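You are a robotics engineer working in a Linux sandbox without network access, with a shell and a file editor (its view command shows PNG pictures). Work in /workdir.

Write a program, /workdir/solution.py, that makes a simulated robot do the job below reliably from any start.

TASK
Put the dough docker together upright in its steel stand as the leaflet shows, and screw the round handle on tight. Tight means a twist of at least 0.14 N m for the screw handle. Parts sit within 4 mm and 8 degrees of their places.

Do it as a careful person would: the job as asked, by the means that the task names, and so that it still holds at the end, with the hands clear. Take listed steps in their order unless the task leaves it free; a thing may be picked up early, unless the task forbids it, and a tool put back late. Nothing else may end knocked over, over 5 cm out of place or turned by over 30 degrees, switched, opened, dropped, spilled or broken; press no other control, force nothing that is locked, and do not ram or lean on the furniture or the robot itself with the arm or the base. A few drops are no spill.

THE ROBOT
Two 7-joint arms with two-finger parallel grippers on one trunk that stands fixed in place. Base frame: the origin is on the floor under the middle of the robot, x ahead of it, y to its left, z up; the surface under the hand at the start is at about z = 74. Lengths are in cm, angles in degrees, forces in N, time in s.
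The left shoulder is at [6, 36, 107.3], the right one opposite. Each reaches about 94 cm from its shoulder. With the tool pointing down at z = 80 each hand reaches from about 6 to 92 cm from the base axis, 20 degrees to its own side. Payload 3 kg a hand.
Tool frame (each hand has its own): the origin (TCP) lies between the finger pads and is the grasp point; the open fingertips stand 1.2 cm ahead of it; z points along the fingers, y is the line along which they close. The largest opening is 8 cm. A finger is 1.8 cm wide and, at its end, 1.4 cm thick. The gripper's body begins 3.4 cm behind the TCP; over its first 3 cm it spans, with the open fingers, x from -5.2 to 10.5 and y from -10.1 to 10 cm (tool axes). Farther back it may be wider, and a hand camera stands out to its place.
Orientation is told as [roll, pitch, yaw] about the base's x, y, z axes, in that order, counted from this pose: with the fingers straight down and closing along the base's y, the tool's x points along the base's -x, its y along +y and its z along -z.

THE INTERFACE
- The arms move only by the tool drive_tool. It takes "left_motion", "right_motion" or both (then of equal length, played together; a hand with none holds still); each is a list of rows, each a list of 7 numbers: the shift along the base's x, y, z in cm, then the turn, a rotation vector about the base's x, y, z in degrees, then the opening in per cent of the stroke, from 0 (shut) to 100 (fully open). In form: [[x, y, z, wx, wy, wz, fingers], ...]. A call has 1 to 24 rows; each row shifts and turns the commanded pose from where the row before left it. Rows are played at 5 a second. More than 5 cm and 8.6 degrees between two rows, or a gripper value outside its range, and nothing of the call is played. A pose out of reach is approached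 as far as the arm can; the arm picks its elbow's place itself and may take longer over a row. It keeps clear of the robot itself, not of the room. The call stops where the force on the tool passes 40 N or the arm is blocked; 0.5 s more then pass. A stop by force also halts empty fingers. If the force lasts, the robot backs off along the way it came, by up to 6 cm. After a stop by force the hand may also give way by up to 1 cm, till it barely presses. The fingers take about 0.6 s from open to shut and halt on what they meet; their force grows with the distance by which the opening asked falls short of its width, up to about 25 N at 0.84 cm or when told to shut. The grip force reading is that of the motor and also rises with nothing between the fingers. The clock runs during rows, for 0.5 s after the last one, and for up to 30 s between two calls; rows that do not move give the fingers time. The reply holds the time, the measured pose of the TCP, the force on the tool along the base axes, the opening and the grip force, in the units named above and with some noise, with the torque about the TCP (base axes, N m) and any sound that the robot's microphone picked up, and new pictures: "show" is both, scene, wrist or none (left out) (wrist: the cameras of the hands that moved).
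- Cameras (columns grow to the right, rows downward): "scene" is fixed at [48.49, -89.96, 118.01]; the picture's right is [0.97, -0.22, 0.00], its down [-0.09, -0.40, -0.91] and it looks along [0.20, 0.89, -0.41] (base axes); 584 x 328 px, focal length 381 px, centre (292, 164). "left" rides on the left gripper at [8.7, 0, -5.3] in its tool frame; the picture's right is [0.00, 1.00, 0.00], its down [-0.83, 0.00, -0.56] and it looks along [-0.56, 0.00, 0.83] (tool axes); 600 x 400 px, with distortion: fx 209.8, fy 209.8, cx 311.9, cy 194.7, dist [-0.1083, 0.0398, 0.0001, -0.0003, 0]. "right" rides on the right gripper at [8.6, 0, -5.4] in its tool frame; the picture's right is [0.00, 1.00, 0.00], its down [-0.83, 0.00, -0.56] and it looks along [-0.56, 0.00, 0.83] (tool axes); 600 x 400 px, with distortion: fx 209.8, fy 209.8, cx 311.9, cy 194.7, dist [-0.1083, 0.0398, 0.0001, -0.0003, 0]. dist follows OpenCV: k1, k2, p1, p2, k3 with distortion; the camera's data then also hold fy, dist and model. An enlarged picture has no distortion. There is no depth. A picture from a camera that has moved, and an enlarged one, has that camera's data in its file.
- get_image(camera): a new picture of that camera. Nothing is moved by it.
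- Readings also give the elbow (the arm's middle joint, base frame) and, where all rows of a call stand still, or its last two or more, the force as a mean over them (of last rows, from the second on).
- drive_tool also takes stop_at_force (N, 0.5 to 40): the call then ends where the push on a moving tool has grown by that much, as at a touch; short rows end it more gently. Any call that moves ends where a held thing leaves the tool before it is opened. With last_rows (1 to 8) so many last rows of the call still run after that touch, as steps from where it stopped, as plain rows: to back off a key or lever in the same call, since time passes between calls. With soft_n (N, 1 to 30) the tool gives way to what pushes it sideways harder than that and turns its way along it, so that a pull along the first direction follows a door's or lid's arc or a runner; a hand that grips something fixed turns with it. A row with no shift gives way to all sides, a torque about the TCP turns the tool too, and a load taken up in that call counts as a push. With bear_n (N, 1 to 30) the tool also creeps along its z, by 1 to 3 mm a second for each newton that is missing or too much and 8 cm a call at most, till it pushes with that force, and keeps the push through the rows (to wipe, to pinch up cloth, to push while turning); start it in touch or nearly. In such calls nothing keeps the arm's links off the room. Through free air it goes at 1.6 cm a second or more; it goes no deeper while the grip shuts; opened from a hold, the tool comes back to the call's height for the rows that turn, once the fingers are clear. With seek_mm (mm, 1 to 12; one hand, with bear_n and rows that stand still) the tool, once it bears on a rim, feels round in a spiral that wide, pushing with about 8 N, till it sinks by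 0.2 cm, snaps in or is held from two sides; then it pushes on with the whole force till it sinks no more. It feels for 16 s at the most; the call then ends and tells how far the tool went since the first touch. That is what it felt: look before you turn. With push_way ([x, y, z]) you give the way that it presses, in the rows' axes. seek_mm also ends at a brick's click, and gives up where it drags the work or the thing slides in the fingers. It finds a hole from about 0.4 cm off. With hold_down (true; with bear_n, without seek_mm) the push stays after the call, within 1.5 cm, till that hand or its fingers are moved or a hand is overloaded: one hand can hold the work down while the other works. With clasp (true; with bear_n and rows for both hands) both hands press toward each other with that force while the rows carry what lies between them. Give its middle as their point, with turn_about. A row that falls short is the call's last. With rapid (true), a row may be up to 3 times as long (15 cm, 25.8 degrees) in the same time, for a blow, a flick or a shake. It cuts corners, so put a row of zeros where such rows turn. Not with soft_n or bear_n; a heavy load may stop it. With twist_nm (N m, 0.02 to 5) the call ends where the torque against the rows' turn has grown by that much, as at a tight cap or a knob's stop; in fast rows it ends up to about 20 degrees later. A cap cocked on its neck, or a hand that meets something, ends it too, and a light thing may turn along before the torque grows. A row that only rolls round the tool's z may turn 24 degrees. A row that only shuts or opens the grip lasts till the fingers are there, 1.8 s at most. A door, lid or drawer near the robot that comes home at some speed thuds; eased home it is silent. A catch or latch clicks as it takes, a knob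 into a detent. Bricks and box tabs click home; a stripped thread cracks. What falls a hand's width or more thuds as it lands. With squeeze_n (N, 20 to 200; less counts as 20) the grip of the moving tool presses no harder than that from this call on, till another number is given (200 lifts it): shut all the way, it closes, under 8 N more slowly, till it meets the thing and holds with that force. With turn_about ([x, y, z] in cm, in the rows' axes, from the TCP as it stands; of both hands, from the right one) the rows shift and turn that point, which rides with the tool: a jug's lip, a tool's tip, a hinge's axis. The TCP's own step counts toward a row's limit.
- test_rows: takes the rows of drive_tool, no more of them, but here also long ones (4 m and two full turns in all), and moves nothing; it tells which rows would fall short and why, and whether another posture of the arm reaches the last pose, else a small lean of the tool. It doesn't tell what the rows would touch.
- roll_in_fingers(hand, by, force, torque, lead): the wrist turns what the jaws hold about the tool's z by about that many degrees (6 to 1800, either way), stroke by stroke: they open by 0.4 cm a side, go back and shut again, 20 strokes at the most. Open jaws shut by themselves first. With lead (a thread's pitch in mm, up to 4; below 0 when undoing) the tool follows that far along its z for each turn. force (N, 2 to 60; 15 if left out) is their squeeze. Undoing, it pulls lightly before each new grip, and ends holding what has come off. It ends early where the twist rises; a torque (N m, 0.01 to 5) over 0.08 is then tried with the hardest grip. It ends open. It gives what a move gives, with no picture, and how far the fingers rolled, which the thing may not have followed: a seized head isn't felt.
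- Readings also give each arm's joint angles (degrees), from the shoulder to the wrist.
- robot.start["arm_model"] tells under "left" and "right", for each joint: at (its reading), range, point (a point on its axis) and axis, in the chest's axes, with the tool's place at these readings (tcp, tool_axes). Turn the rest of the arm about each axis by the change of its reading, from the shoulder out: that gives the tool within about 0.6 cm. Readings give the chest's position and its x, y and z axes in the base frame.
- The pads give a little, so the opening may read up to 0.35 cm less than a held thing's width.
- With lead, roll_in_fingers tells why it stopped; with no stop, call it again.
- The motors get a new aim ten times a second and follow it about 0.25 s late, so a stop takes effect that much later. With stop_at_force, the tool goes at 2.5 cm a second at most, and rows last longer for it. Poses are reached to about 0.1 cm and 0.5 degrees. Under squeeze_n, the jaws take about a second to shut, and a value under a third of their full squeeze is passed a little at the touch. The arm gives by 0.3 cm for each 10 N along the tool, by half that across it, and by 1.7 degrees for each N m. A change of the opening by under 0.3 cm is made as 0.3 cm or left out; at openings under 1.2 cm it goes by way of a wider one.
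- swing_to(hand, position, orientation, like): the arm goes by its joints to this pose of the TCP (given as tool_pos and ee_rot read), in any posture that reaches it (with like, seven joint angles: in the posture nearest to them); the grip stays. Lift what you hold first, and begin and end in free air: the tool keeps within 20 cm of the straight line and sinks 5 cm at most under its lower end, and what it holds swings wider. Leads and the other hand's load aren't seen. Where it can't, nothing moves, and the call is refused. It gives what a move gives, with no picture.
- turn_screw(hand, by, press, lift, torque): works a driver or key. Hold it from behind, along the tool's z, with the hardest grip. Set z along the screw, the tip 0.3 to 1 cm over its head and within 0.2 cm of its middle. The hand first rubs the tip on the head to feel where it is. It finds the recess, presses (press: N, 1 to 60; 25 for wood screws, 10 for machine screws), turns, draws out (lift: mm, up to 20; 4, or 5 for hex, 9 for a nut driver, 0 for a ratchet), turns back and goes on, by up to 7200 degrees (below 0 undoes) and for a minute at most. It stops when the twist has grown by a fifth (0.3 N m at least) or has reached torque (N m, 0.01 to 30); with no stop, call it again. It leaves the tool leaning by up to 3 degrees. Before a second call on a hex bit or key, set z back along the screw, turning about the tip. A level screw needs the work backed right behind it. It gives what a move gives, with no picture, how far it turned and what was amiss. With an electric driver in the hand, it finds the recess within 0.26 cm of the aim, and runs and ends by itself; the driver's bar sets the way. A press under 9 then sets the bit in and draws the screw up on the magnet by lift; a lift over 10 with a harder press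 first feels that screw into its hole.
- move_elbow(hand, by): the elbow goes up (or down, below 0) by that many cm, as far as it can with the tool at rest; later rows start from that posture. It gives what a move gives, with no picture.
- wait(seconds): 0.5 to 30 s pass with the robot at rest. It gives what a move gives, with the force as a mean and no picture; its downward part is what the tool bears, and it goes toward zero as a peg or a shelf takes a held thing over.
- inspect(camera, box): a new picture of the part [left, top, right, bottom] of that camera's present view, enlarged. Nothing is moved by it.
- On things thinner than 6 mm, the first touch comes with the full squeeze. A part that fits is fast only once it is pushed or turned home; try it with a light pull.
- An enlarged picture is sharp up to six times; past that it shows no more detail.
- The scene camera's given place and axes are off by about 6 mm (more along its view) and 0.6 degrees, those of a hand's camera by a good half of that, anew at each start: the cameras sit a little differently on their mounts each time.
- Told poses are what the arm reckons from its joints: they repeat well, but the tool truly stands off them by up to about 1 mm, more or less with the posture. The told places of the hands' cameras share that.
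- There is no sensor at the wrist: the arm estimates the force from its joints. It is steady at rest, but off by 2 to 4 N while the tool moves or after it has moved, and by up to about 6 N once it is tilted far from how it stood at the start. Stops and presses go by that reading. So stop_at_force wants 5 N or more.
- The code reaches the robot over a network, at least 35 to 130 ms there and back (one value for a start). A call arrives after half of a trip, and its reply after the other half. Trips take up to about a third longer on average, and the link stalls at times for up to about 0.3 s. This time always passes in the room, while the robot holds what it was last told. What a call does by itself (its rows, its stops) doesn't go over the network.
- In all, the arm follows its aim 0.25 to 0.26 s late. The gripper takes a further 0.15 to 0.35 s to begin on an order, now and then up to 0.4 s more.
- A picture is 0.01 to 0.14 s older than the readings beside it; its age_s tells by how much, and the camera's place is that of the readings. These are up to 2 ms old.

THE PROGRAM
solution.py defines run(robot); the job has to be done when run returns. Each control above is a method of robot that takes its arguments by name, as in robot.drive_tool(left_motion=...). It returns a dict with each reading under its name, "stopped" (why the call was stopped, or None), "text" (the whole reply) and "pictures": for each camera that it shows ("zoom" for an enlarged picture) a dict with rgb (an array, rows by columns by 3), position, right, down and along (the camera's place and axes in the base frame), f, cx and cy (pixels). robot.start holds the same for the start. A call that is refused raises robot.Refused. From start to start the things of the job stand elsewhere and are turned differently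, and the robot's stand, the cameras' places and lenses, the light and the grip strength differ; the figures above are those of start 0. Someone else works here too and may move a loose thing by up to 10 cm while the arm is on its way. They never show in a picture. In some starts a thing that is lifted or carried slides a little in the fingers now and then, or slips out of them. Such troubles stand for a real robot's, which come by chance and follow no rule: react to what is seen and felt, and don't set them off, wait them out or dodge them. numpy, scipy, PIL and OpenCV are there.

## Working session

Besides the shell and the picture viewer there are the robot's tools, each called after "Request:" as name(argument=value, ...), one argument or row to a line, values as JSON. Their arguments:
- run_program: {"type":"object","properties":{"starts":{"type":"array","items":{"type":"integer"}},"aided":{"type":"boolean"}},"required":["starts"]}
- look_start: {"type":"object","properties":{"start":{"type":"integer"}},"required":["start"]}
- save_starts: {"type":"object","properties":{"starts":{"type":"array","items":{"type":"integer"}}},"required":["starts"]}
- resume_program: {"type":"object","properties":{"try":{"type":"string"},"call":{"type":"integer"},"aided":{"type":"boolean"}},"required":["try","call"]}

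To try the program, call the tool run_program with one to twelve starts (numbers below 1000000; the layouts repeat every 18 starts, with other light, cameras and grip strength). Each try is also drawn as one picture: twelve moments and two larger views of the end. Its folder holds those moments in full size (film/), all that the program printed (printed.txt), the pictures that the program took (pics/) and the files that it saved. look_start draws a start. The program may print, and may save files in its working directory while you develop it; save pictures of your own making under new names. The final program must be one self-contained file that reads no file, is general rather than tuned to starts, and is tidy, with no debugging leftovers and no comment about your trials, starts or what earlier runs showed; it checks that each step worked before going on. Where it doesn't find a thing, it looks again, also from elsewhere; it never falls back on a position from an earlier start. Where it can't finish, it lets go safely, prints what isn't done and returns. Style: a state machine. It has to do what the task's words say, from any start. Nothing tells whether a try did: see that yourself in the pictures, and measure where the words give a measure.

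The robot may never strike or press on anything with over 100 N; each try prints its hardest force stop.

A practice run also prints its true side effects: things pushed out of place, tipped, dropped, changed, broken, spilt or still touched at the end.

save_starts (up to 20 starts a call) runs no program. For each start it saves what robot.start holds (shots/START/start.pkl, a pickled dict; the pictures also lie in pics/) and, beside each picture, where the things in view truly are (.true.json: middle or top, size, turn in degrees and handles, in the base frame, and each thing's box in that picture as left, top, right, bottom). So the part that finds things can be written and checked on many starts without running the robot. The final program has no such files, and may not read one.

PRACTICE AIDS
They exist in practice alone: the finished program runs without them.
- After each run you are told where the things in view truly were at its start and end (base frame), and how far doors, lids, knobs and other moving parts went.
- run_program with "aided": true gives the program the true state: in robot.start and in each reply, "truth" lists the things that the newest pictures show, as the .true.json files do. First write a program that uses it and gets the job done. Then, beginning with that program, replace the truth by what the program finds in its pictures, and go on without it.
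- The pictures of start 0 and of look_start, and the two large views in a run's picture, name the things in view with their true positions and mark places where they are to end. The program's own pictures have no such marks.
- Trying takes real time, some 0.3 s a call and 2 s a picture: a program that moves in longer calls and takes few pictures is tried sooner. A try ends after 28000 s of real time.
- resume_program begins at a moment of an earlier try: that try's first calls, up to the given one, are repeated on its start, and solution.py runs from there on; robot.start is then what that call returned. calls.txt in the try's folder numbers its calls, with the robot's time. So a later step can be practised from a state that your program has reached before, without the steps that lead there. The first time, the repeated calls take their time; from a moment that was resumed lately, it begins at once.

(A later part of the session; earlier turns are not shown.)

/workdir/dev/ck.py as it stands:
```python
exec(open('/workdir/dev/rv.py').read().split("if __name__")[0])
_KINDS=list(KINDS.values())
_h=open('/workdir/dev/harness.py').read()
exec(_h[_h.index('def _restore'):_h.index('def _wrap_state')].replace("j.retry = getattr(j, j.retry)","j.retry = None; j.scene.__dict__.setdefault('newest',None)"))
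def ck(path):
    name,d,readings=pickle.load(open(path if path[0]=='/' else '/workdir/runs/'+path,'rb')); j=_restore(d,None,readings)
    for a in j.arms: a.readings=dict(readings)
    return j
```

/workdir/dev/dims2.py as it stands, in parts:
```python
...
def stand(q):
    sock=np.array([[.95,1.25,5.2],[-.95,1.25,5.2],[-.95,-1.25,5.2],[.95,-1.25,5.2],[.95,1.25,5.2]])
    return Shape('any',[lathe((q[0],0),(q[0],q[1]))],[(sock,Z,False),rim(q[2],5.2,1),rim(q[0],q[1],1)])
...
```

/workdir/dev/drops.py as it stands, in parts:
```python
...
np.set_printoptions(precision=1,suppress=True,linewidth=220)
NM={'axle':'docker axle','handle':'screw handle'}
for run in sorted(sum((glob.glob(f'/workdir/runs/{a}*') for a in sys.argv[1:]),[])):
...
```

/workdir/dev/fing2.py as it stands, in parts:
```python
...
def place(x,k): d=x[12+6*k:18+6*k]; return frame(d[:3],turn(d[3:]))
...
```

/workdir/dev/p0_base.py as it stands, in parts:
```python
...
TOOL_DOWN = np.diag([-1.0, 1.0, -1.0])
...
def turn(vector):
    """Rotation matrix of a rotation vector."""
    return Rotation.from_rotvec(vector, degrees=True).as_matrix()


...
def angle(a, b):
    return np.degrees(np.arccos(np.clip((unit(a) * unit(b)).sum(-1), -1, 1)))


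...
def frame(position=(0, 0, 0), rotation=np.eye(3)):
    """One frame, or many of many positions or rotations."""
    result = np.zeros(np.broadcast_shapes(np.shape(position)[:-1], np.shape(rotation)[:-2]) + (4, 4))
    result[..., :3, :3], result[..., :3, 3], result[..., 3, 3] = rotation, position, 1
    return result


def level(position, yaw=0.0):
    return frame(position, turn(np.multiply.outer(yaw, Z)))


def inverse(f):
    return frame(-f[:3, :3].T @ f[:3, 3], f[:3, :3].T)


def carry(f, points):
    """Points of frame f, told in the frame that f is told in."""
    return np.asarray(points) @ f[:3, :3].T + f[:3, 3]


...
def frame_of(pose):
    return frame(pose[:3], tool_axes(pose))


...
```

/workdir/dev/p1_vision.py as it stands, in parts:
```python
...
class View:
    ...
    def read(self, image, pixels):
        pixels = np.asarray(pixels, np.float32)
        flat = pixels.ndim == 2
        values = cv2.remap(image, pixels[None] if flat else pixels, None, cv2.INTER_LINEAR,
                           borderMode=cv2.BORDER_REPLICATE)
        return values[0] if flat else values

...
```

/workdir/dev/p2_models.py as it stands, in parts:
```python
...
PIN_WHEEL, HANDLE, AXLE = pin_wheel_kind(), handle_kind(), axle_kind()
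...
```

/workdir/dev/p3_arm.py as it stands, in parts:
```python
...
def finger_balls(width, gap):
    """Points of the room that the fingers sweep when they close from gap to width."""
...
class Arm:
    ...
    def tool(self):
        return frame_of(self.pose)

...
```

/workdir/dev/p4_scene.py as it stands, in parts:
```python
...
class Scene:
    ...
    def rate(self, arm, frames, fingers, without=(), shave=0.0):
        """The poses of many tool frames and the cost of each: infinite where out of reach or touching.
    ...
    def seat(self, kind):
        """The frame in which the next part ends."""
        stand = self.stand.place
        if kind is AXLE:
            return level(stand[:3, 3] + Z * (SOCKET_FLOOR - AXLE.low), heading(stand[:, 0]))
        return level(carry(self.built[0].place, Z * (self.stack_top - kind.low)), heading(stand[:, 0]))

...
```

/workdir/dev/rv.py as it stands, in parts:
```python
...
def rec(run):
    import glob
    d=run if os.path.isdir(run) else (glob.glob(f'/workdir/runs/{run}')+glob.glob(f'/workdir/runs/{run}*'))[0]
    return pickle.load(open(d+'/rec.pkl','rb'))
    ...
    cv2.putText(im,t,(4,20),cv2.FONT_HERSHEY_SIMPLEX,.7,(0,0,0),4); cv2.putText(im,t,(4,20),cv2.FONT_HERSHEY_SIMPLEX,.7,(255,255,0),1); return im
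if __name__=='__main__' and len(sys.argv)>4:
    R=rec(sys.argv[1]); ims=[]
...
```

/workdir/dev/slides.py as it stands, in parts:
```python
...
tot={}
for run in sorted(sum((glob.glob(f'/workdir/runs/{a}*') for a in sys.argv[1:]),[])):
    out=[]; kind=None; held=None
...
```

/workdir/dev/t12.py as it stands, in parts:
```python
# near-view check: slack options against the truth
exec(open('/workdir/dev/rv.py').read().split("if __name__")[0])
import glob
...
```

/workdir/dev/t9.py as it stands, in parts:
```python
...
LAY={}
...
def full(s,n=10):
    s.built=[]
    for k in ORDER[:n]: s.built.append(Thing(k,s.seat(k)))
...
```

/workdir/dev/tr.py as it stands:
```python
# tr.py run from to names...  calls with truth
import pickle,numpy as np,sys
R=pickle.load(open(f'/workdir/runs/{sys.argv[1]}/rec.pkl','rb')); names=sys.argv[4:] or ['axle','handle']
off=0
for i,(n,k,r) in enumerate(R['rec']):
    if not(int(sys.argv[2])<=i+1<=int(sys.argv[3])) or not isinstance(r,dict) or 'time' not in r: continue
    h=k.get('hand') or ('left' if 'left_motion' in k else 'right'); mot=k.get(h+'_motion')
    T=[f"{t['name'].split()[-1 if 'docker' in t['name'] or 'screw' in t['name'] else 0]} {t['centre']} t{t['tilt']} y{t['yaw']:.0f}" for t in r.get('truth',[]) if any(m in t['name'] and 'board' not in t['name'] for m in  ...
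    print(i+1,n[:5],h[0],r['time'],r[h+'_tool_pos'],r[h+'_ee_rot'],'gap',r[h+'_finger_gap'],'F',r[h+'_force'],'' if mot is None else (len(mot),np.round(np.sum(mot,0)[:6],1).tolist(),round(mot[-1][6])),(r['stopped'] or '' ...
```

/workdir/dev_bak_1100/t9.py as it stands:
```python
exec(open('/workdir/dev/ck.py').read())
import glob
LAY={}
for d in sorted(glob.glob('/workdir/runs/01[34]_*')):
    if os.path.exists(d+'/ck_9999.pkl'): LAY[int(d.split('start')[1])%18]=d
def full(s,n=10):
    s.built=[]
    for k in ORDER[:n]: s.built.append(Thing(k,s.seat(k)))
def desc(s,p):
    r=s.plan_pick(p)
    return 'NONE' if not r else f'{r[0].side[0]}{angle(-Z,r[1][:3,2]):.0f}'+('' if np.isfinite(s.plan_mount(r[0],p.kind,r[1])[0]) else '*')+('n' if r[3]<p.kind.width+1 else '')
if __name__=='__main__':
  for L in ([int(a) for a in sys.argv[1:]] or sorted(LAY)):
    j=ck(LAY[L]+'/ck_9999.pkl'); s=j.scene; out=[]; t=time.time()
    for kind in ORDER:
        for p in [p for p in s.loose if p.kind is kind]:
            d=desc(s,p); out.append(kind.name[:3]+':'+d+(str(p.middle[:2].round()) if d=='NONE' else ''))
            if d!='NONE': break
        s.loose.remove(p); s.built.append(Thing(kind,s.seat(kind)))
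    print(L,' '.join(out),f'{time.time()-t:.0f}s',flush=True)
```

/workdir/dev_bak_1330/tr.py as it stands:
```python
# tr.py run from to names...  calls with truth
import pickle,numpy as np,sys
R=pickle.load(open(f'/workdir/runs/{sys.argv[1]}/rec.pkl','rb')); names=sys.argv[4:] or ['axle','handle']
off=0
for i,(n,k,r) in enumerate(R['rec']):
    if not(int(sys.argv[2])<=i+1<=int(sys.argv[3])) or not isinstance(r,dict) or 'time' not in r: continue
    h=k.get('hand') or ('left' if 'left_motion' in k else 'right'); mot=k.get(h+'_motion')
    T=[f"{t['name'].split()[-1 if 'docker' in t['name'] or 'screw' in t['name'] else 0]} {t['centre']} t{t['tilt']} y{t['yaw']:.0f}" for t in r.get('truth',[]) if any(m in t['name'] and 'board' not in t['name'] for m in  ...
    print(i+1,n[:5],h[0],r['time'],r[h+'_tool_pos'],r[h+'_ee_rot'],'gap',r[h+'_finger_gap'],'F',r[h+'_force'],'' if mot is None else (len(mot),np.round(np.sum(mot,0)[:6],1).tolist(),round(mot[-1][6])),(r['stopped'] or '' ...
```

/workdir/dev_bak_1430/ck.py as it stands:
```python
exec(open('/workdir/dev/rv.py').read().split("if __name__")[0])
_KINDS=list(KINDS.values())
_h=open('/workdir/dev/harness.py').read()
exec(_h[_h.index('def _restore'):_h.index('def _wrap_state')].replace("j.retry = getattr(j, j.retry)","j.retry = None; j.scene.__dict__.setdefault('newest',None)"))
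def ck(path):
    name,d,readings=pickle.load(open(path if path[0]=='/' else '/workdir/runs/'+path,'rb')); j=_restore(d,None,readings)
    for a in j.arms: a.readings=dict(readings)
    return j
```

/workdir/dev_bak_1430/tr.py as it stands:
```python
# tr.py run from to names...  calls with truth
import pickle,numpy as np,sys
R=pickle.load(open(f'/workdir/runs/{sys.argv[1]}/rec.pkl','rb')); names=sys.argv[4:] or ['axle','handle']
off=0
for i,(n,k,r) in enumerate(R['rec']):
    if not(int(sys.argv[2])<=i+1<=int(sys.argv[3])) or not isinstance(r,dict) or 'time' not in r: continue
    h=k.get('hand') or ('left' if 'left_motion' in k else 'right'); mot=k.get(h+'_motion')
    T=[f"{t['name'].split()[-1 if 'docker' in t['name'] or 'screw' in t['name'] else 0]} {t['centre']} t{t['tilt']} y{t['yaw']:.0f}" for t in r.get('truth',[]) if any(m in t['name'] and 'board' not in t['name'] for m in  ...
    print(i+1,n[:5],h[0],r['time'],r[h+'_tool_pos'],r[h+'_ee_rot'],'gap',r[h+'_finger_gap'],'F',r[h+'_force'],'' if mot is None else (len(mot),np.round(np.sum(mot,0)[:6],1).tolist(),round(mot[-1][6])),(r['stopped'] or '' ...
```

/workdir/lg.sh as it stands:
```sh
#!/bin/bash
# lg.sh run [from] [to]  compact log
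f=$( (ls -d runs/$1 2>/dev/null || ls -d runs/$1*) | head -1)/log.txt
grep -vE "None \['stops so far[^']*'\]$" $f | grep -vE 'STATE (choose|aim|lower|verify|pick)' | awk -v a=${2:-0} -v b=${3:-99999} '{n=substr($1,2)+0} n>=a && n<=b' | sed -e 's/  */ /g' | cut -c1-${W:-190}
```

```bash
cd /workdir && for r in 021_start63 021_start60; do echo == $r; awk '/plan handle/{f=1} f' runs/$r/log.txt | grep "plan handle\|fit#\|inhand\|SETBACK" | cut -c1-200 | awk '{k=$3; if (k ~ /^fit/ && last ~ /^fit/) {buf=$0} else {if (buf) print buf; buf=""; if (k ~ /^fit/) buf=$0; else print}; last=k}' | head -34; done; echo; W=230 ./lg.sh 021_start64 270 350 | grep -v "move_elbow\|swing_to" | head -50
```

```text
== 021_start63
[308 t400]   plan handle right [  79.14  -29.     76.94   -0.     20.53 -107.18] held [-2.52  0.   -0.39] tau 70 gap 4.2 cost 3.9 without [] (2.4s)
[310 t408]   fit#54 handle [78, 80, 309] [ 78.36 -31.57  76.44] axis [-0.3  -0.96 -0.01] tilt 90.3 yaw 146.6 score 0.35 (0.1s)
[310 t408] SETBACK the handle is not where it was
[336 t439]   fit#58 handle [333, 335] [ 78.18 -31.32  76.43] axis [-0.29 -0.96 -0.01] tilt 90.5 yaw 131.9 score 0.43 (0.0s)
[336 t439]   plan handle right [  78.91  -28.93   76.95   -0.     20.49 -106.93] held [-2.52  0.   -0.39] tau 70 gap 4.2 cost 3.9 without [] (2.2s)
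[338 t449]   fit#59 handle [333, 335, 337] [ 77.97 -31.3   76.42] axis [-0.29 -0.96 -0.  ] tilt 90.2 yaw -11.1 score 0.61 (0.1s)
[346 t462]   inhand#60 handle [345] [-2.56 -0.03 -0.35] moved [ 0.01 -0.04  0.03] [-0.32  0.76  1.29] scores [0.96 0.96 0.51 0.31] gap 2.37
[355 t472]   fit#62 handle [351, 354] [54.32 -8.1  75.21] axis [ 0.86  0.51 -0.01] tilt 90.3 yaw 125.2 score 0.67 (0.0s)
[355 t472]   plan handle right [55.95 -7.12 75.7  -0.   10.3  30.98] held [1.78 0.   0.82] tau 80 gap 4.2 cost 1.9 without [] (11.1s)
[357 t484]   fit#63 handle [351, 354, 356] [54.21 -8.12 75.2 ] axis [ 0.86  0.51 -0.01] tilt 90.5 yaw 125.9 score 0.62 (0.1s)
[363 t491]   inhand#64 handle [362] [1.88 0.08 0.81] moved [0.05 0.08 0.02] [ 0.11 -0.    0.35] scores [0.76 0.76 0.45 0.23] gap 2.29
[372 t501]   fit#65 handle [368, 371] [54.05 -7.86 75.14] axis [ 0.86  0.5  -0.  ] tilt 90.2 yaw -156.7 score 0.70 (1.1s)
[372 t501]   plan handle right [55.69 -6.87 75.71 -0.   10.29 30.4 ] held [1.78 0.   0.82] tau 80 gap 4.2 cost 1.9 without [] (7.3s)
[375 t513]   fit#66 handle [368, 371, 374] [53.96 -7.84 75.22] axis [ 0.86  0.51 -0.01] tilt 90.3 yaw 125.5 score 0.65 (0.1s)
[383 t521]   inhand#67 handle [382] [1.8  0.02 0.87] moved [0.07 0.03 0.06] [-0.57 -0.34  0.68] scores [0.73 0.72 0.42 0.21] gap 2.29
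[393 t533]   fit#71 handle [389, 392] [54.25 -8.3  75.16] axis [ 0.87  0.5  -0.  ] tilt 90.1 yaw -66.0 score 0.67 (0.1s)
[393 t533]   plan handle right [55.9  -7.33 75.71 -0.   10.32 30.08] held [1.78 0.   0.82] tau 80 gap 4.2 cost 1.9 without [] (6.3s)
[396 t544]   fit#72 handle [389, 392, 395] [54.17 -8.27 75.21] axis [ 0.87  0.5  -0.01] tilt 90.3 yaw -66.9 score 0.65 (0.1s)
[403 t552]   inhand#73 handle [402] [1.89 0.07 0.8 ] moved [0.1  0.06 0.03] [ 0.23 -0.15 -0.67] scores [0.74 0.73 0.44 0.17] gap 2.29
[413 t563]   fit#76 handle [409, 412] [54.05 -7.69 75.22] axis [ 0.86  0.5  -0.  ] tilt 90.2 yaw -70.5 score 0.70 (0.0s)
[413 t563]   plan handle right [55.69 -6.74 75.71 -0.   10.2  30.19] held [1.78 0.   0.82] tau 80 gap 4.2 cost 1.9 without [] (6.4s)
[416 t575]   fit#77 handle [409, 412, 415] [53.95 -7.72 75.21] axis [ 0.86  0.5  -0.01] tilt 90.3 yaw -67.9 score 0.64 (0.2s)
[423 t582]   inhand#78 handle [422] [ 1.92 -0.    0.97] moved [ 0.1  -0.    0.06] [-0.07 -0.14  0.27] scores [0.74 0.74 0.52 0.17] gap 2.27
[433 t594]   fit#80 handle [429, 432] [54.17 -7.88 75.23] axis [0.86 0.5  0.  ] tilt 89.9 yaw 119.0 score 0.68 (0.0s)
[433 t594]   plan handle right [ 55.81  -6.92  76.08   0.   -14.93 210.16] held [-1.62  0.    1.31] tau 75 gap 2.9 cost 11.9 without [] (27.4s)
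[437 t631]   fit#81 handle [429, 432, 436] [54.04 -7.91 75.23] axis [0.87 0.5  0.01] tilt 89.7 yaw 115.4 score 0.64 (0.1s)
[445 t644]   inhand#82 handle [444] [-1.83  0.05  1.3 ] moved [-0.21  0.04  0.01] [ 0.5   0.51 -0.11] scores [0.76 0.76 0.43 0.37] gap 2.27
[456 t660]   fit#83 handle [452, 455] [52.14  3.85 77.5 ] axis [-0.01  0.    1.  ] tilt 0.4 yaw -1.6 score 0.73 (0.9s)
[456 t660]   plan handle right [52.13  3.86 79.7  -0.44 -0.14 35.1 ] held [0.  0.  2.2] tau 0 gap 4.2 cost 1.9 without [] (6.1s)
[460 t674]   fit#84 handle [452, 455, 459] [52.14  3.97 77.47] axis [-0.01  0.    1.  ] tilt 0.5 yaw -16.8 score 0.66 (0.1s)
[470 t685]   inhand#85 handle [469] [-0.03  0.01  2.09] moved [-0.02  0.01 -0.1 ] [-0.03  0.26  4.86] scores [0.85 0.83 0.45 0.59] gap 2.31
== 021_start60
[332 t434]   plan handle right [ 74.9  -37.31  76.88   0.     9.79  27.38] held [-1.56  0.    0.23] tau 80 gap 4.2 cost 2.2 without [] (3.0s)
[334 t440]   fit#61 handle [77, 79, 333] [ 76.14 -36.66  76.35] axis [ 0.89  0.46 -0.01] tilt 90.3 yaw -75.8 score 0.68 (0.1s)
[341 t450]   inhand#62 handle [340] [-1.51  0.01  0.31] moved [0.14 0.   0.03] [-0.31  0.2   0.73] scores [0.78 0.78 0.46 0.34] gap 2.34
[352 t463]   fit#64 handle [348, 351] [54.13 -7.83 75.22] axis [ 0.86  0.51 -0.01] tilt 90.4 yaw 130.8 score 0.71 (0.0s)
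[352 t463]   plan handle left [55.77 -6.87 75.7  -0.   10.44 30.34] held [1.78 0.   0.82] tau 80 gap 4.2 cost 2.6 without [] (6.8s)
[356 t478]   fit#65 handle [348, 351, 355] [54.08 -7.87 75.23] axis [ 0.86  0.5  -0.01] tilt 90.5 yaw 135.1 score 0.63 (0.1s)
[363 t488]   inhand#66 handle [362] [1.73 0.04 0.81] moved [-0.03  0.04  0.01] [-0.47 -0.45 -0.32] scores [0.69 0.69 0.49 0.17] gap 2.3
[373 t499]   fit#68 handle [369, 372] [52.11  3.86 75.25] axis [ 0.86 -0.5   0.01] tilt 89.6 yaw -26.5 score 0.66 (0.1s)
[373 t499]   plan handle right [ 53.75   2.9   76.26  -0.   -19.64 149.68] held [-1.45 -0.    1.59] tau 70 gap 4.2 cost 5.4 without [] (11.2s)
[377 t519]   fit#69 handle [369, 372, 376] [52.01  3.81 75.22] axis [ 0.86 -0.51  0.  ] tilt 89.8 yaw -108.3 score 0.66 (0.1s)
[385 t534]   inhand#70 handle [384] [-1.52  0.01  1.62] moved [-0.1   0.01  0.1 ] [0.16 0.52 0.37] scores [0.82 0.82 0.48 0.32] gap 2.26
[397 t551]   fit#71 handle [393, 396] [52.1   3.99 77.5 ] axis [-0.01  0.    1.  ] tilt 0.5 yaw 1.1 score 0.71 (0.8s)
[397 t551]   plan handle right [52.09  3.99 79.7  -0.44 -0.2  45.6 ] held [0.  0.  2.2] tau 0 gap 4.2 cost 1.8 without [] (6.7s)
[401 t566]   fit#72 handle [393, 396, 400] [52.04  4.   77.44] axis [-0.01  0.    1.  ] tilt 0.4 yaw -23.8 score 0.64 (0.1s)
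[412 t579]   inhand#73 handle [411] [0.12 0.02 2.21] moved [0.02 0.02 0.07] [ 0.2   0.4  -0.15] scores [0.84 0.84 0.43 0.37] gap 2.34

[270 t346] drive_tool right {'stop_at_force': 7} pos [64.9, -9.61, 96.09] [1.2, -39.6, 84.2] F [0.2, 0.5, 2.5] T [-0.11, -0.19, 0.12] gap 1.93 | stopped in row 1 (right hand): the force on the tool changed by as much as was asked;
[271 t362] drive_tool right {'bear_n': 5, 'seek_mm': 3, 'push_way': [0, 0, -1]} pos [65.18, -9.64, 96.08] [0.9, -40.0, 84.2] F [-1.7, 1.7, 4.5] T [-0.24, -0.24, -0.02] gap 1.93 | None ['the right tool went since the first touch: [
[271 t362] SETBACK the spacer caught 0.0 cm down its way
[271 t362] STATE recover 7
[279 t368] inhand#46 spacer [278] [-0.55 0.08 1.73] moved [-0.11 0.02 0.12] [0.11 0.49 0.37] scores [0.85 0.85 0.23 0.22] gap 1.93
[279 t368] mouth#47 [274, 277] [64.47 -8.4 94.62] axis [-0. -0. 1.] tilt 0.1 yaw -0.1 score 0.79
[286 t375] drive_tool right {'stop_at_force': 7} pos [64.39, -9.97, 96.07] [0.5, -39.8, 84.9] F [-1.1, 1.1, -0.1] T [-0.05, -0.23, -0.07] gap 1.93 | stopped in row 1 (right hand): the force on the tool changed by as much as was as
[287 t392] drive_tool right {'bear_n': 5, 'seek_mm': 3, 'push_way': [0, 0, -1]} pos [64.7, -10.04, 96.06] [0.2, -40.0, 83.9] F [-1.0, 1.8, 5.4] T [-0.29, -0.01, -0.13] gap 1.93 | None ['the right tool went since the first touch: [
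[288 t393] drive_tool right {'stop_at_force': 7} pos [64.73, -10.01, 96.08] [0.0, -40.1, 84.8] F [0.0, 1.0, 2.5] T [-0.21, -0.07, -0.08] gap 1.93 | stopped in row 1 (right hand): the force on the tool changed by as much as was ask
[289 t410] drive_tool right {'bear_n': 5, 'seek_mm': 3, 'push_way': [0, 0, -1]} pos [64.97, -9.92, 96.06] [0.3, -40.0, 85.0] F [-0.4, 0.6, 4.4] T [0.03, -0.13, -0.01] gap 1.93 | None ['the right tool went since the first touch: [0
[290 t411] drive_tool right {'stop_at_force': 7} pos [64.95, -9.92, 96.07] [0.4, -39.9, 84.9] F [0.4, 0.3, 0.6] T [0.0, -0.06, 0.21] gap 1.93 | stopped in row 1 (right hand): the force on the tool changed by as much as was asked; 
[291 t428] drive_tool right {'bear_n': 5, 'seek_mm': 3, 'push_way': [0, 0, -1]} pos [65.22, -9.98, 96.06] [0.5, -40.3, 85.2] F [0.6, 1.2, 4.4] T [0.06, -0.1, 0.07] gap 1.93 | None ['the right tool went since the first touch: [0.24
[291 t428] SETBACK the spacer caught 0.1 cm down its way
[291 t428] STATE recover 7
[292 t429] STATE survey 7
[320 t460] views [296, 299, 301, 303, 305, 310, 313, 315, 317, 319] tones [ 0.28 -0.43 4.8 0.26 -0.42 4.88]
[320 t460] fixtures stand [64.66 -8.43] -0.1 0.76; leaflet [80.03 -8.59] -0.1 0.86; axle board [ 63.73 -32.61] -0.0 0.74; pin wheel board [63.67 15.42] 0.0 0.77; axle [64.47 -8.4 ] -0.1 0.00; guide wheel [64.6 -8.42] -0.1 0.00; pi
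[320 t460] loose guide wheel [ 43.09 -40.2 ]; pin wheel [54.97 27.04]; handle [ 63.26 -40.7 ]; axle [ 64. -41.6]; axle [ 67.6 -11.6]; axle [77.2 48.8]; axle [88.4 48.8]; guide wheel [ 42.8 -40. ]; pin wheel [54.8 26.8]; pin wheel 
[320 t460] STATE measure 7
[325 t467] inhand#48 spacer [324] [-0.6 0.05 1.75] moved [-0.04 -0.03 0.02] [0.01 0.24 0.34] scores [0.83 0.86 0.22 0.22] gap 1.93
[325 t467] mouth#49 [321, 323] [64.44 -8.42 94.63] axis [-0. -0. 1.] tilt 0.2 yaw -0.1 score 0.71
[331 t473] drive_tool right {'stop_at_force': 7} pos [64.4, -10.05, 96.04] [0.8, -40.5, 85.0] F [0.4, 2.1, 1.1] T [-0.49, -0.1, 0.01] gap 1.93 | stopped in row 1 (right hand): the force on the tool changed by as much as was asked;
[332 t490] drive_tool right {'bear_n': 5, 'seek_mm': 3, 'push_way': [0, 0, -1]} pos [64.63, -10.07, 96.05] [0.7, -40.5, 84.1] F [-0.9, 2.6, 4.6] T [-0.28, -0.31, -0.21] gap 1.93 | None ['the right tool went since the first touch: 
[333 t491] drive_tool right {'stop_at_force': 7} pos [64.67, -10.09, 96.07] [0.6, -40.5, 84.8] F [-0.6, 1.7, 1.2] T [-0.17, -0.32, -0.18] gap 1.93 | stopped in row 1 (right hand): the force on the tool changed by as much as was as
[334 t508] drive_tool right {'bear_n': 5, 'seek_mm': 3, 'push_way': [0, 0, -1]} pos [64.9, -10.13, 96.04] [0.6, -40.4, 84.8] F [-1.8, 0.9, 3.0] T [0.13, -0.34, 0.06] gap 1.93 | None ['the right tool went since the first touch: [0.
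[335 t509] drive_tool right {'stop_at_force': 7} pos [64.91, -10.12, 96.05] [0.6, -40.3, 84.8] F [-1.3, 0.8, 0.5] T [-0.04, -0.28, 0.03] gap 1.93 | stopped in row 1 (right hand): the force on the tool changed by as much as was ask
[336 t526] drive_tool right {'bear_n': 5, 'seek_mm': 3, 'push_way': [0, 0, -1]} pos [65.16, -10.05, 96.05] [0.8, -40.6, 85.2] F [-1.7, 2.0, 3.9] T [-0.01, -0.3, -0.26] gap 1.93 | None ['the right tool went since the first touch: [
[336 t526] SETBACK the spacer caught 0.0 cm down its way
[336 t526] STATE recover 7
[337 t528] STATE set_down 7
[339 t531] inhand#50 spacer [338] [-0.71 0.07 1.88] moved [-0.11 0.02 0.13] [-0.07 -0.06 0.79] scores [0.76 0.74 0.27 0.22] gap 1.93
[343 t536] STATE measure 7
[348 t542] fit#51 spacer [345, 347] [ 77.79 -52.92 74.24] axis [-0.02 0.01 1. ] tilt 1.1 yaw 8.7 score 0.88 (0.4s)
[348 t542] fit#52 spacer [345, 347] [ 77.77 -52.88 74.5 ] axis [-0.01 0. 1. ] tilt 0.7 yaw 11.6 score 0.85 (0.0s)
[348 t542] plan spacer right [ 77.77 -52.87 75.5 -0.05 -0.67 -18.43] held [0.01 0. 1. ] tau 0 gap 4.0 cost 3.2 without [] (0.5s)
[350 t546] fit#53 spacer [345, 347, 349] [ 77.7 -52.85 74.47] axis [-0.01 0.01 1. ] tilt 0.7 yaw 11.9 score 0.84 (0.1s)
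```

```bash
cd /workdir && W=230 ./lg.sh 021_start64 240 272 | grep -v "move_elbow\|swing_to" | head -20; cat > dev/t16.py <<'EOF'
# in-hand estimates against the truth
exec(open('/workdir/dev/rv.py').read().split("if __name__")[0])
import glob
NM={'axle':'docker axle','handle':'screw handle'}
rows={}
for run in sorted(sum((glob.glob(f'/workdir/runs/{a}*') for a in sys.argv[1:]),[])):
    R=rec(run)
    for n,f in enumerate(R['fits']):
        if len(f)<5: continue
        name,(i,),place,score,before=f; T=[t for t in R['rec'][i][2].get('truth',[]) if t['name']==NM.get(name,name)]
        off=Z*-9.8*(name=='axle'); mid=carry(place,off)
        if not T: continue
        t=min(T,key=lambda t:np.linalg.norm(np.subtract(t['centre'],mid))); tool=R['views'][i]['tool']; tau=angle(-tool[:3,2],place[:3,2])
        e=(mid-t['centre']); e0=carry(before,off)-t['centre']
        rows.setdefault(name,[]).append(np.r_[e@tool[:3,:3],e0@tool[:3,:3]])
        if np.abs(e).max()>.22: print(run[-11:],n,name,f'tau {tau:.0f} score {score:.2f} held',carry(inverse(tool),place[:3,3]).round(2),'err',(e@tool[:3,:3]).round(2),'prior err',(e0@tool[:3,:3]).round(2),'tilt',t['tilt'],round(angle(place[:3,2],Z)))
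for k,v in rows.items(): v=np.array(v); print(k,len(v),'median',np.median(v,0).round(2),'std',v.std(0).round(2))
EOF
python3 dev/t16.py 021 016
```

```text
[243 t281] fit#42 pin wheel [242] [64.5 -8.44 89.24] axis [0. 0. 1.] tilt 0.1 yaw -0.4 score 0.51 (0.1s)
[243 t281] plan spacer right [ 75.89 -39.48 76.27 0. 9.2 3.26] held [-0.18 0. 1.11] tau 40 gap 2.7 cost 14.9 without [] (1.7s)
[247 t290] fit#43 spacer [78, 80, 246] [ 75.86 -39.43 75.1 ] axis [0.75 0.04 0.66] tilt 49.0 yaw 25.0 score 0.67 (0.1s)
[259 t303] inhand#44 spacer [258] [-0.44 0.05 1.6 ] moved [-0.22 0.05 0.24] [ 0.09 -0.4 -1.14] scores [0.98 0.98 0.31 0.19] gap 1.93
[259 t303] mouth#45 [254, 257] [64.45 -8.36 94.61] axis [-0. -0. 1.] tilt 0.2 yaw -0.1 score 0.77
[266 t310] drive_tool right {'stop_at_force': 7} pos [64.38, -9.75, 96.09] [1.1, -39.9, 84.3] F [-0.1, 0.8, 1.4] T [-0.16, -0.3, -0.03] gap 1.93 | stopped in row 1 (right hand): the force on the tool changed by as much as was aske
[267 t327] drive_tool right {'bear_n': 5, 'seek_mm': 3, 'push_way': [0, 0, -1]} pos [64.63, -9.69, 96.11] [0.7, -40.0, 84.9] F [-0.8, 0.7, 6.6] T [-0.04, -0.39, -0.01] gap 1.93 | None ['the right tool went since the first touch: [
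[268 t328] drive_tool right {'stop_at_force': 7} pos [64.66, -9.66, 96.11] [0.8, -39.9, 84.6] F [0.8, -0.7, 1.8] T [-0.01, -0.32, 0.15] gap 1.93 | stopped in row 1 (right hand): the force on the tool changed by as much as was aske
[269 t345] drive_tool right {'bear_n': 5, 'seek_mm': 3, 'push_way': [0, 0, -1]} pos [64.89, -9.63, 96.07] [1.2, -39.7, 84.2] F [-0.2, 0.0, 6.2] T [-0.12, -0.08, 0.2] gap 1.93 | None ['the right tool went since the first touch: [0.
[270 t346] drive_tool right {'stop_at_force': 7} pos [64.9, -9.61, 96.09] [1.2, -39.6, 84.2] F [0.2, 0.5, 2.5] T [-0.11, -0.19, 0.12] gap 1.93 | stopped in row 1 (right hand): the force on the tool changed by as much as was asked;
[271 t362] drive_tool right {'bear_n': 5, 'seek_mm': 3, 'push_way': [0, 0, -1]} pos [65.18, -9.64, 96.08] [0.9, -40.0, 84.2] F [-1.7, 1.7, 4.5] T [-0.24, -0.24, -0.02] gap 1.93 | None ['the right tool went since the first touch: [
[271 t362] SETBACK the spacer caught 0.0 cm down its way
[271 t362] STATE recover 7
016_start42 16 axle tau 1 score 0.79 held [ 0.12  0.02 -2.59] err [-0.06 -0.04  0.24] prior err [-0.02 -0.06  0.06] tilt 1 1
016_start47 18 axle tau 1 score 0.83 held [ 0.24  0.05 -2.48] err [-0.08 -0.06  0.33] prior err [-0.13 -0.12  0.14] tilt 0 1
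016_start48 87 handle tau 80 score 0.35 held [-1.55 -0.01  0.08] err [17.49  3.34  4.18] prior err [17.49  3.34  4.18] tilt 86 90
016_start48 116 handle tau 73 score 0.42 held [ 0.71 -0.03  0.51] err [-18.26   0.02  -4.88] prior err [-17.27   0.06  -4.74] tilt 94 83
016_start48 128 handle tau 40 score 0.29 held [ 0.96 -0.    1.58] err [-0.6  -0.02  1.2 ] prior err [-0.6  -0.02  1.2 ] tilt 73 3
021_start59 13 axle tau 1 score 0.76 held [ 0.2  -0.01 -2.53] err [-0.04 -0.01  0.25] prior err [-0.01  0.01  0.11] tilt 0 1
021_start61 44 spacer tau 64 score 0.87 held [-0.58  0.05  1.01] err [-0.1  -0.04  0.32] prior err [-0.02 -0.09  0.11] tilt 29 25
021_start64 44 spacer tau 39 score 0.98 held [-0.44  0.05  1.6 ] err [-0.26  0.04  0.17] prior err [-0.04 -0.01 -0.07] tilt 2 1
021_start64 46 spacer tau 40 score 0.85 held [-0.55  0.08  1.73] err [-0.39  0.09  0.33] prior err [-0.27  0.07  0.21] tilt 4 1
021_start64 48 spacer tau 40 score 0.86 held [-0.6   0.05  1.75] err [-0.45  0.03  0.42] prior err [-0.4   0.06  0.4 ] tilt 4 0
021_start64 50 spacer tau 40 score 0.79 held [-0.71  0.07  1.88] err [-0.53  0.09  0.5 ] prior err [-0.41  0.07  0.37] tilt 16 20
axle 24 median [-0.05 -0.03  0.15 -0.06 -0.03  0.04] std [0.04 0.06 0.06 0.04 0.05 0.05]
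guide wheel 47 median [-0.04 -0.    0.07 -0.04 -0.01  0.02] std [0.05 0.05 0.06 0.05 0.05 0.06]
pin wheel 92 median [ 0.04 -0.    0.01  0.05 -0.01 -0.02] std [0.05 0.05 0.06 0.05 0.06 0.06]
spacer 83 median [-0.05 -0.    0.08 -0.04 -0.02  0.02] std [0.09 0.06 0.09 0.09 0.05 0.1 ]
handle 59 median [ 0.   -0.    0.02 -0.02 -0.01 -0.01] std [3.29 0.44 0.85 3.2  0.43 0.84]
```

```bash
cd /workdir && for r in 021_start55 021_start59 021_start65; do awk '/STATE screw/{print last2; print last; f=1} f; {last2=last; last=$0}' runs/$r/log.txt | grep -v "move_elbow\|swing_to" | cut -c1-420 | head -13; done; python3 dev/tr.py 021_start59 340 356 "screw handle" | cut -c1-260
```

```text
[407 t527]   mouth#73 [402, 405] [64.57 -3.48 94.64] axis [-0.    0.02  1.  ] tilt 0.9 yaw -0.2 score 0.70
[413 t532] STATE screw 10
[414 t534]     drive_tool right {'stop_at_force': 7} pos [64.61, -3.42, 99.74] [0.5, 0.1, 30.7] F [0.1, -3.1, 3.3] T [0.29, -0.06, 0.11] gap 2.34 | stopped in row 1 (right hand): the force on the tool changed by as much as was asked; the commanded pose now lies on the row's line, as far along as the tool got ["stopped in row 1 (right hand): the force on the tool changed by as much as was asked; the commanded pose now
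[415 t536]     drive_tool right {'bear_n': 5} pos [64.58, -3.43, 99.72] [0.1, -0.2, -59.2] F [-0.8, -2.2, 5.2] T [0.01, -0.02, 0.12] gap 2.34 | None []
[416 t538] STATE tighten 10
[419 t599]     roll_in_fingers right {'hand': 'right', 'by': 900, 'force': 20, 'torque': 0.25, 'lead': 1.25} pos [64.42, -3.49, 99.09] [0.4, 0.1, -53.7] F [-0.4, -1.9, 0.4] T [0.28, 0.01, 0.08] gap 3.74 | None ['fingers rolled: 900.0', 'strokes: 6']
[423 t663]     roll_in_fingers right {'hand': 'right', 'by': 900, 'force': 20, 'torque': 0.25, 'lead': 1.25} pos [64.4, -3.47, 98.93] [0.6, -0.3, -53.6] F [-0.1, -1.2, 0.7] T [0.22, -0.06, 0.1] gap 3.74 | None ['fingers rolled: 900.0', 'strokes: 6']
[426 t700]     roll_in_fingers right {'hand': 'right', 'by': 900, 'force': 20, 'torque': 0.25, 'lead': 1.25} pos [64.55, -3.44, 99.24] [0.3, -0.2, 68.7] F [-1.0, -1.2, 0.0] T [0.25, -0.08, 0.21] gap 3.65 | the twist at the wrist rose to the torque asked for ['fingers rolled: 288.0', 'strokes: 4', 'stopped: the twist at the wrist rose to the torque asked for']
[429 t714]     roll_in_fingers right {'hand': 'right', 'by': 900, 'force': 20, 'torque': 0.25, 'lead': 1.25} pos [64.56, -3.47, 99.36] [-0.1, 0.0, 61.5] F [-0.3, -2.0, -0.1] T [0.23, -0.03, 0.09] gap 3.72 | the twist at the wrist rose to the torque asked for ['fingers rolled: 2.0', 'strokes: 2', 'stopped: the twist at the wrist rose to the torque asked for']
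[431 t717] STATE verify 10
[436 t721]   fit#74 handle [433, 435] [64.52 -3.51 96.77] axis [-0. -0.  1.] tilt 0.1 yaw -1.4 score 0.72 (0.1s)
[436 t721] STATE choose 11
[436 t721] STATE finish 11
[334 t425]   inhand#56 handle [333] [ 0.02 -0.    2.26] moved [ 0.04 -0.    0.03] [-0.32  0.21 -3.88] scores [0.83 0.84 0.47 0.27] gap 2.31
[334 t425]   mouth#57 [330, 332] [64.48 -8.47 94.63] axis [0.04 0.01 1.  ] tilt 2.4 yaw 0.0 score 0.64
[339 t430] STATE screw 10
[340 t432]     drive_tool right {'stop_at_force': 7} pos [64.54, -8.4, 99.76] [-0.5, 0.2, 26.2] F [-1.6, -0.5, 1.4] T [0.05, -0.15, -0.1] gap 2.31 | stopped in row 1 (right hand): the force on the tool changed by as much as was asked; the commanded pose now lies on the row's line, as far along as the tool got ["stopped in row 1 (right hand): the force on the tool changed by as much as was asked; the commanded pose no
[341 t434]     drive_tool right {'bear_n': 5} pos [64.52, -8.45, 99.72] [-0.6, -0.3, -64.1] F [-0.3, -1.4, 4.7] T [0.09, 0.14, -0.1] gap 2.31 | None []
[342 t435] STATE tighten 10
[345 t502]     roll_in_fingers right {'hand': 'right', 'by': 900, 'force': 20, 'torque': 0.25, 'lead': 1.25} pos [64.31, -8.55, 99.08] [0.6, 0.1, -64.5] F [0.2, -1.7, 0.9] T [0.19, 0.22, 0.05] gap 3.75 | None ['fingers rolled: 900.0', 'strokes: 6']
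[349 t571]     roll_in_fingers right {'hand': 'right', 'by': 900, 'force': 20, 'torque': 0.25, 'lead': 1.25} pos [64.47, -8.55, 99.15] [0.0, 0.2, -64.8] F [-1.2, 0.8, 0.0] T [-0.17, -0.09, -0.08] gap 3.75 | None ['fingers rolled: 900.0', 'strokes: 6']
[352 t612]     roll_in_fingers right {'hand': 'right', 'by': 900, 'force': 20, 'torque': 0.25, 'lead': 1.25} pos [64.46, -8.52, 99.31] [0.0, 0.1, 62.0] F [0.4, -1.4, 0.5] T [0.22, 0.11, -0.1] gap 3.75 | the twist at the wrist rose to the torque asked for ['fingers rolled: 277.0', 'strokes: 4', 'stopped: the twist at the wrist rose to the torque asked for']
[355 t630]     roll_in_fingers right {'hand': 'right', 'by': 900, 'force': 20, 'torque': 0.25, 'lead': 1.25} pos [64.44, -8.47, 99.35] [0.1, 0.0, 52.4] F [0.6, -0.7, -0.8] T [0.19, 0.22, 0.05] gap 3.75 | the twist at the wrist rose to the torque asked for ['fingers rolled: 2.0', 'strokes: 2', 'stopped: the twist at the wrist rose to the torque asked for']
[357 t633] STATE verify 10
[362 t637]   fit#58 handle [359, 361] [64.55 -8.47 96.74] axis [-0.   -0.01  1.  ] tilt 0.4 yaw -4.4 score 0.74 (0.1s)
[362 t637] STATE choose 11
[339 t431]   inhand#57 handle [338] [-0.05 -0.02  2.17] moved [-0.02 -0.02  0.05] [-0.79  0.26 -2.3 ] scores [0.88 0.86 0.41 0.33] gap 2.34
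[339 t431]   mouth#58 [335, 337] [69.48 -3.45 94.69] axis [0.01 0.01 1.  ] tilt 0.5 yaw -0.1 score 0.62
[344 t436] STATE screw 10
[345 t437]     drive_tool right {'stop_at_force': 7} pos [69.43, -3.46, 99.7] [-0.6, -0.2, 27.7] F [-1.2, -1.1, 0.9] T [0.09, -0.18, 0.1] gap 2.34 | stopped in row 1 (right hand): the force on the tool changed by as much as was asked; the commanded pose now lies on the row's line, as far along as the tool got ["stopped in row 1 (right hand): the force on the tool changed by as much as was asked; the commanded pose no
[346 t439]     drive_tool right {'bear_n': 5} pos [69.47, -3.41, 99.68] [-0.6, -0.2, -62.6] F [-2.2, -1.8, 6.0] T [0.27, 0.03, -0.25] gap 2.34 | None []
[347 t441] STATE tighten 10
[350 t505]     roll_in_fingers right {'hand': 'right', 'by': 900, 'force': 20, 'torque': 0.25, 'lead': 1.25} pos [69.44, -3.57, 99.11] [0.1, 0.4, -63.0] F [-0.1, -1.9, -0.5] T [0.06, 0.02, -0.2] gap 3.75 | None ['fingers rolled: 900.0', 'strokes: 6']
[355 t571]     roll_in_fingers right {'hand': 'right', 'by': 900, 'force': 20, 'torque': 0.25, 'lead': 1.25} pos [69.22, -3.57, 99.11] [1.0, 0.7, -63.0] F [-1.1, -1.1, 1.8] T [0.2, -0.07, -0.09] gap 3.75 | None ['fingers rolled: 900.0', 'strokes: 6']
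[358 t610]     roll_in_fingers right {'hand': 'right', 'by': 900, 'force': 20, 'torque': 0.25, 'lead': 1.25} pos [69.45, -3.41, 99.28] [-0.1, -0.1, 60.4] F [-0.7, -1.1, 1.1] T [0.2, -0.06, -0.05] gap 3.75 | the twist at the wrist rose to the torque asked for ['fingers rolled: 288.0', 'strokes: 4', 'stopped: the twist at the wrist rose to the torque asked for']
[361 t626]     roll_in_fingers right {'hand': 'right', 'by': 900, 'force': 20, 'torque': 0.25, 'lead': 1.25} pos [69.5, -3.45, 99.38] [0.0, -0.3, 51.1] F [-1.4, -0.2, 1.1] T [0.1, 0.01, -0.08] gap 3.75 | the twist at the wrist rose to the torque asked for ['fingers rolled: 2.0', 'strokes: 2', 'stopped: the twist at the wrist rose to the torque asked for']
[363 t628] STATE verify 10
[368 t632]   fit#59 handle [365, 367] [69.54 -3.5  96.8 ] axis [-0. -0.  1.] tilt 0.2 yaw 0.1 score 0.70 (0.1s)
[368 t632] STATE choose 11
340 drive r 431.9 [64.54, -8.4, 99.76] [-0.5, 0.2, 26.2] gap 2.31 F [-1.6, -0.5, 1.4] (1, [0.0, 0.0, -1.6, 0.0, 0.0, 0.0], 0) stopped in row 1 (right hand): the force on the tool changed  | handle [64.5, -8.4, 97.6] t0 y-20
341 drive r 433.6 [64.52, -8.45, 99.72] [-0.6, -0.3, -64.1] gap 2.31 F [-0.3, -1.4, 4.7] (6, [0, 0, 0, 0, 0, -90], 0)   | handle [64.5, -8.4, 97.6] t0 y-110
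342 drive r 435.4 [64.52, -8.46, 99.71] [-0.6, -0.3, -64.3] gap 7.98 F [0.3, -0.7, 0.5] (1, [0.0, 0.0, 0.0, 0.0, 0.0, 0.0], 100)   | handle [64.5, -8.5, 97.6] t0 y-110
343 drive r 436.2 [64.41, -8.43, 99.18] [0.3, 0.3, -63.8] gap 7.98 F [0.9, -1.1, 0.8] (1, [-0.1, -0.0, -0.4, 0.5, -0.4, 0.0], 100)   | handle [64.5, -8.5, 97.6] t0 y-110
344 drive r 437.0 [64.51, -8.46, 99.29] [-0.2, 0.0, -64.3] gap 7.98 F [0.0, -0.7, 0.2] (1, [0.0, -0.0, 0.2, -0.4, 0.1, -0.3], 100)   | handle [64.5, -8.5, 97.6] t0 y-110
345 roll_ r 502.2 [64.31, -8.55, 99.08] [0.6, 0.1, -64.5] gap 3.75 F [0.2, -1.7, 0.9]   900.0 | handle [64.5, -8.5, 97.3] t0 y71
346 drive r 503.6 [64.25, -8.49, 99.11] [0.7, 0.1, -64.5] gap 8.01 F [0.8, -0.9, 1.3] (1, [0.0, 0.0, 0.0, 0.0, 0.0, 0.0], 100)   | handle [64.5, -8.5, 97.3] t0 y71
347 drive r 504.4 [64.41, -8.41, 99.3] [-0.1, -0.3, -64.5] gap 8.01 F [0.7, -0.9, 0.8] (1, [0.1, 0.1, 0.3, -0.3, 0.5, 0.0], 100)   | handle [64.5, -8.5, 97.3] t0 y71
348 drive r 505.1 [64.51, -8.48, 99.36] [-0.4, 0.1, -64.5] gap 8.01 F [0.2, -1.0, -0.2] (1, [0.0, -0.1, 0.0, 0.3, 0.0, 0.0], 100)   | handle [64.5, -8.5, 97.3] t0 y71
349 roll_ r 570.6 [64.47, -8.55, 99.15] [0.0, 0.2, -64.8] gap 3.75 F [-1.2, 0.8, 0.0]   900.0 | handle [64.5, -8.5, 96.9] t0 y-109
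350 drive r 571.8 [64.47, -8.55, 99.15] [0.0, 0.2, -64.8] gap 7.98 F [-1.1, 0.8, -0.1] (1, [0.0, 0.0, 0.0, 0.0, 0.0, 0.0], 100)   | handle [64.5, -8.5, 96.9] t0 y-109
351 drive r 572.6 [64.43, -8.44, 99.33] [0.0, 0.2, -64.8] gap 7.98 F [-0.9, 0.2, 0.2] (1, [-0.0, 0.1, 0.2, -0.2, -0.1, 0.0], 100)   | handle [64.5, -8.5, 96.9] t0 y-109
352 roll_ r 611.9 [64.46, -8.52, 99.31] [0.0, 0.1, 62.0] gap 3.75 F [0.4, -1.4, 0.5]  the twist at the wrist rose to the torque asked for 277.0 | handle [64.5, -8.5, 96.8] t0 y-19
353 drive r 613.3 [64.46, -8.52, 99.31] [0.0, 0.1, 62.0] gap 8.01 F [0.5, -1.5, 0.4] (1, [0.0, 0.0, 0.0, 0.0, 0.0, 0.0], 100)   | handle [64.5, -8.5, 96.8] t0 y-19
354 drive r 614.1 [64.46, -8.52, 99.31] [0.0, 0.1, 62.0] gap 8.01 F [0.4, -1.5, 0.4] (1, [-0.0, 0.0, 0.0, 0.1, -0.0, -0.0], 100)   | handle [64.5, -8.5, 96.8] t0 y-19
355 roll_ r 629.7 [64.44, -8.47, 99.35] [0.1, 0.0, 52.4] gap 3.75 F [0.6, -0.7, -0.8]  the twist at the wrist rose to the torque asked for 2.0 | handle [64.9, -8.8, 96.9] t2 y-19
356 drive r 631.4 [64.44, -8.53, 99.34] [0.1, 0.0, 52.4] gap 7.98 F [0.7, -0.5, -0.1] (1, [0.0, 0.0, 0.0, 0.0, 0.0, 0.0], 100)   | handle [64.5, -8.5, 96.8] t0 y-19
```

```bash
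cd /workdir && cat > /tmp/c.py <<'EOF'
exec(open('/workdir/dev/t9.py').read().split('\nif __name__')[0])
seen=set()
for L in sorted(LAY):
    j=ck(LAY[L]+'/ck_9999.pkl'); s=j.scene; key=tuple(s.stand.place[:2,3].round()); 
    if key in seen: continue
    seen.add(key); s.loose=[]; full(s,10); seat=s.seat(HANDLE)
    for arm in s.arms:
        out=[]
        for tilt in (-90,-80,-70,-60,-50,-40,0,40,50,60,70,80,90):
            held=inverse(frame(Z*1.9,turn(Y*tilt)@TOOL_DOWN)); yaws=np.arange(0,360,10.)
            poses,cost=s.rate(arm,level(seat[:3,3]+Z,yaws)@inverse(held),finger_balls(2.4,3.4))
            cam=(frame_of(poses[0])[2,0]>0)
            out.append(f'{tilt}{"^" if cam else "v"}:{np.isfinite(cost).sum()}/{cost.min():.0f}')
        print(np.array(key),arm.side[0],' '.join(out))
EOF
python3 /tmp/c.py
```

```text
[70. -8.] l -90v:0/inf -80v:0/inf -70v:2/3 -60v:3/1 -50v:12/1 -40v:12/1 0v:0/inf 40^:11/1 50^:12/1 60^:6/1 70^:4/2 80^:0/inf 90^:0/inf
[70. -8.] r -90v:0/inf -80v:2/2 -70v:4/2 -60v:5/1 -50v:9/1 -40v:14/1 0v:31/0 40^:18/1 50^:15/1 60^:10/1 70^:8/1 80^:4/1 90^:0/inf
[65. -4.] l -90v:0/inf -80v:2/2 -70v:3/1 -60v:5/1 -50v:9/1 -40v:13/1 0v:31/0 40^:16/1 50^:14/1 60^:10/1 70^:7/1 80^:3/1 90^:0/inf
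[65. -4.] r -90v:1/3 -80v:3/2 -70v:4/2 -60v:5/1 -50v:8/1 -40v:13/1 0v:31/0 40^:19/1 50^:16/1 60^:10/1 70^:8/1 80^:6/1 90^:3/1
[65.  1.] l -90v:1/3 -80v:2/2 -70v:4/2 -60v:5/1 -50v:7/1 -40v:13/1 0v:30/0 40^:18/1 50^:14/1 60^:10/1 70^:8/1 80^:4/1 90^:2/2
[65.  1.] r -90v:0/inf -80v:2/2 -70v:3/2 -60v:5/1 -50v:9/1 -40v:14/1 0v:31/0 40^:18/1 50^:15/1 60^:10/1 70^:6/1 80^:4/1 90^:0/inf
[70. -9.] l -90v:0/inf -80v:0/inf -70v:2/2 -60v:3/1 -50v:12/1 -40v:12/1 0v:0/inf 40^:11/1 50^:12/1 60^:6/1 70^:4/2 80^:0/inf 90^:0/inf
[70. -9.] r -90v:0/inf -80v:2/2 -70v:4/2 -60v:5/1 -50v:8/1 -40v:14/1 0v:31/0 40^:18/1 50^:15/1 60^:10/1 70^:8/1 80^:4/1 90^:1/4
[65. -9.] l -90v:0/inf -80v:1/5 -70v:3/1 -60v:4/1 -50v:10/1 -40v:12/1 0v:31/1 40^:13/1 50^:14/1 60^:8/1 70^:5/1 80^:2/2 90^:0/inf
[65. -9.] r -90v:3/2 -80v:4/2 -70v:5/2 -60v:6/1 -50v:8/1 -40v:15/1 0v:31/0 40^:22/1 50^:16/1 60^:12/1 70^:10/1 80^:8/1 90^:6/1
[70. -4.] l -90v:0/inf -80v:1/4 -70v:2/1 -60v:4/1 -50v:10/1 -40v:13/1 0v:31/2 40^:13/1 50^:13/1 60^:8/1 70^:4/1 80^:2/3 90^:0/inf
[70. -4.] r -90v:0/inf -80v:1/3 -70v:3/1 -60v:5/1 -50v:9/1 -40v:13/1 0v:31/0 40^:16/1 50^:14/1 60^:9/1 70^:6/1 80^:3/1 90^:0/inf
[65. -8.] l -90v:0/inf -80v:1/4 -70v:3/1 -60v:4/1 -50v:10/1 -40v:13/1 0v:31/1 40^:14/1 50^:14/1 60^:8/1 70^:5/1 80^:2/2 90^:0/inf
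[65. -8.] r -90v:3/2 -80v:4/2 -70v:5/2 -60v:6/1 -50v:8/1 -40v:15/1 0v:31/0 40^:22/1 50^:16/1 60^:12/1 70^:10/1 80^:8/1 90^:6/1
[70. -3.] l -90v:0/inf -80v:1/4 -70v:2/1 -60v:4/1 -50v:10/1 -40v:13/1 0v:31/2 40^:13/1 50^:13/1 60^:8/1 70^:4/1 80^:2/3 90^:0/inf
[70. -3.] r -90v:0/inf -80v:1/3 -70v:3/1 -60v:5/1 -50v:9/1 -40v:13/1 0v:31/0 40^:16/1 50^:13/1 60^:9/1 70^:6/1 80^:3/1 90^:0/inf
[74. 11.] l -90v:0/inf -80v:1/3 -70v:2/1 -60v:5/1 -50v:10/1 -40v:14/1 0v:30/0 40^:15/1 50^:14/1 60^:10/1 70^:4/1 80^:2/2 90^:0/inf
[74. 11.] r -90v:0/inf -80v:0/inf -70v:0/inf -60v:4/2 -50v:8/1 -40v:8/1 0v:0/inf 40^:6/2 50^:8/2 60^:4/2 70^:0/inf 80^:0/inf 90^:0/inf
[65.  6.] l -90v:2/3 -80v:4/2 -70v:4/2 -60v:6/1 -50v:8/1 -40v:15/1 0v:31/0 40^:22/1 50^:17/1 60^:12/1 70^:9/1 80^:7/1 90^:4/1
[65.  6.] r -90v:0/inf -80v:1/4 -70v:3/1 -60v:4/1 -50v:10/1 -40v:13/1 0v:31/0 40^:16/1 50^:14/1 60^:8/1 70^:6/1 80^:3/1 90^:0/inf/tmp/c.py:11: UserWarning: Gimbal lock detected. Setting third angle to zero since it is not possible to uniquely determine all angles.
  poses,cost=s.rate(arm,level(seat[:3,3]+Z,yaws)@inverse(held),finger_balls(2.4,3.4))
```

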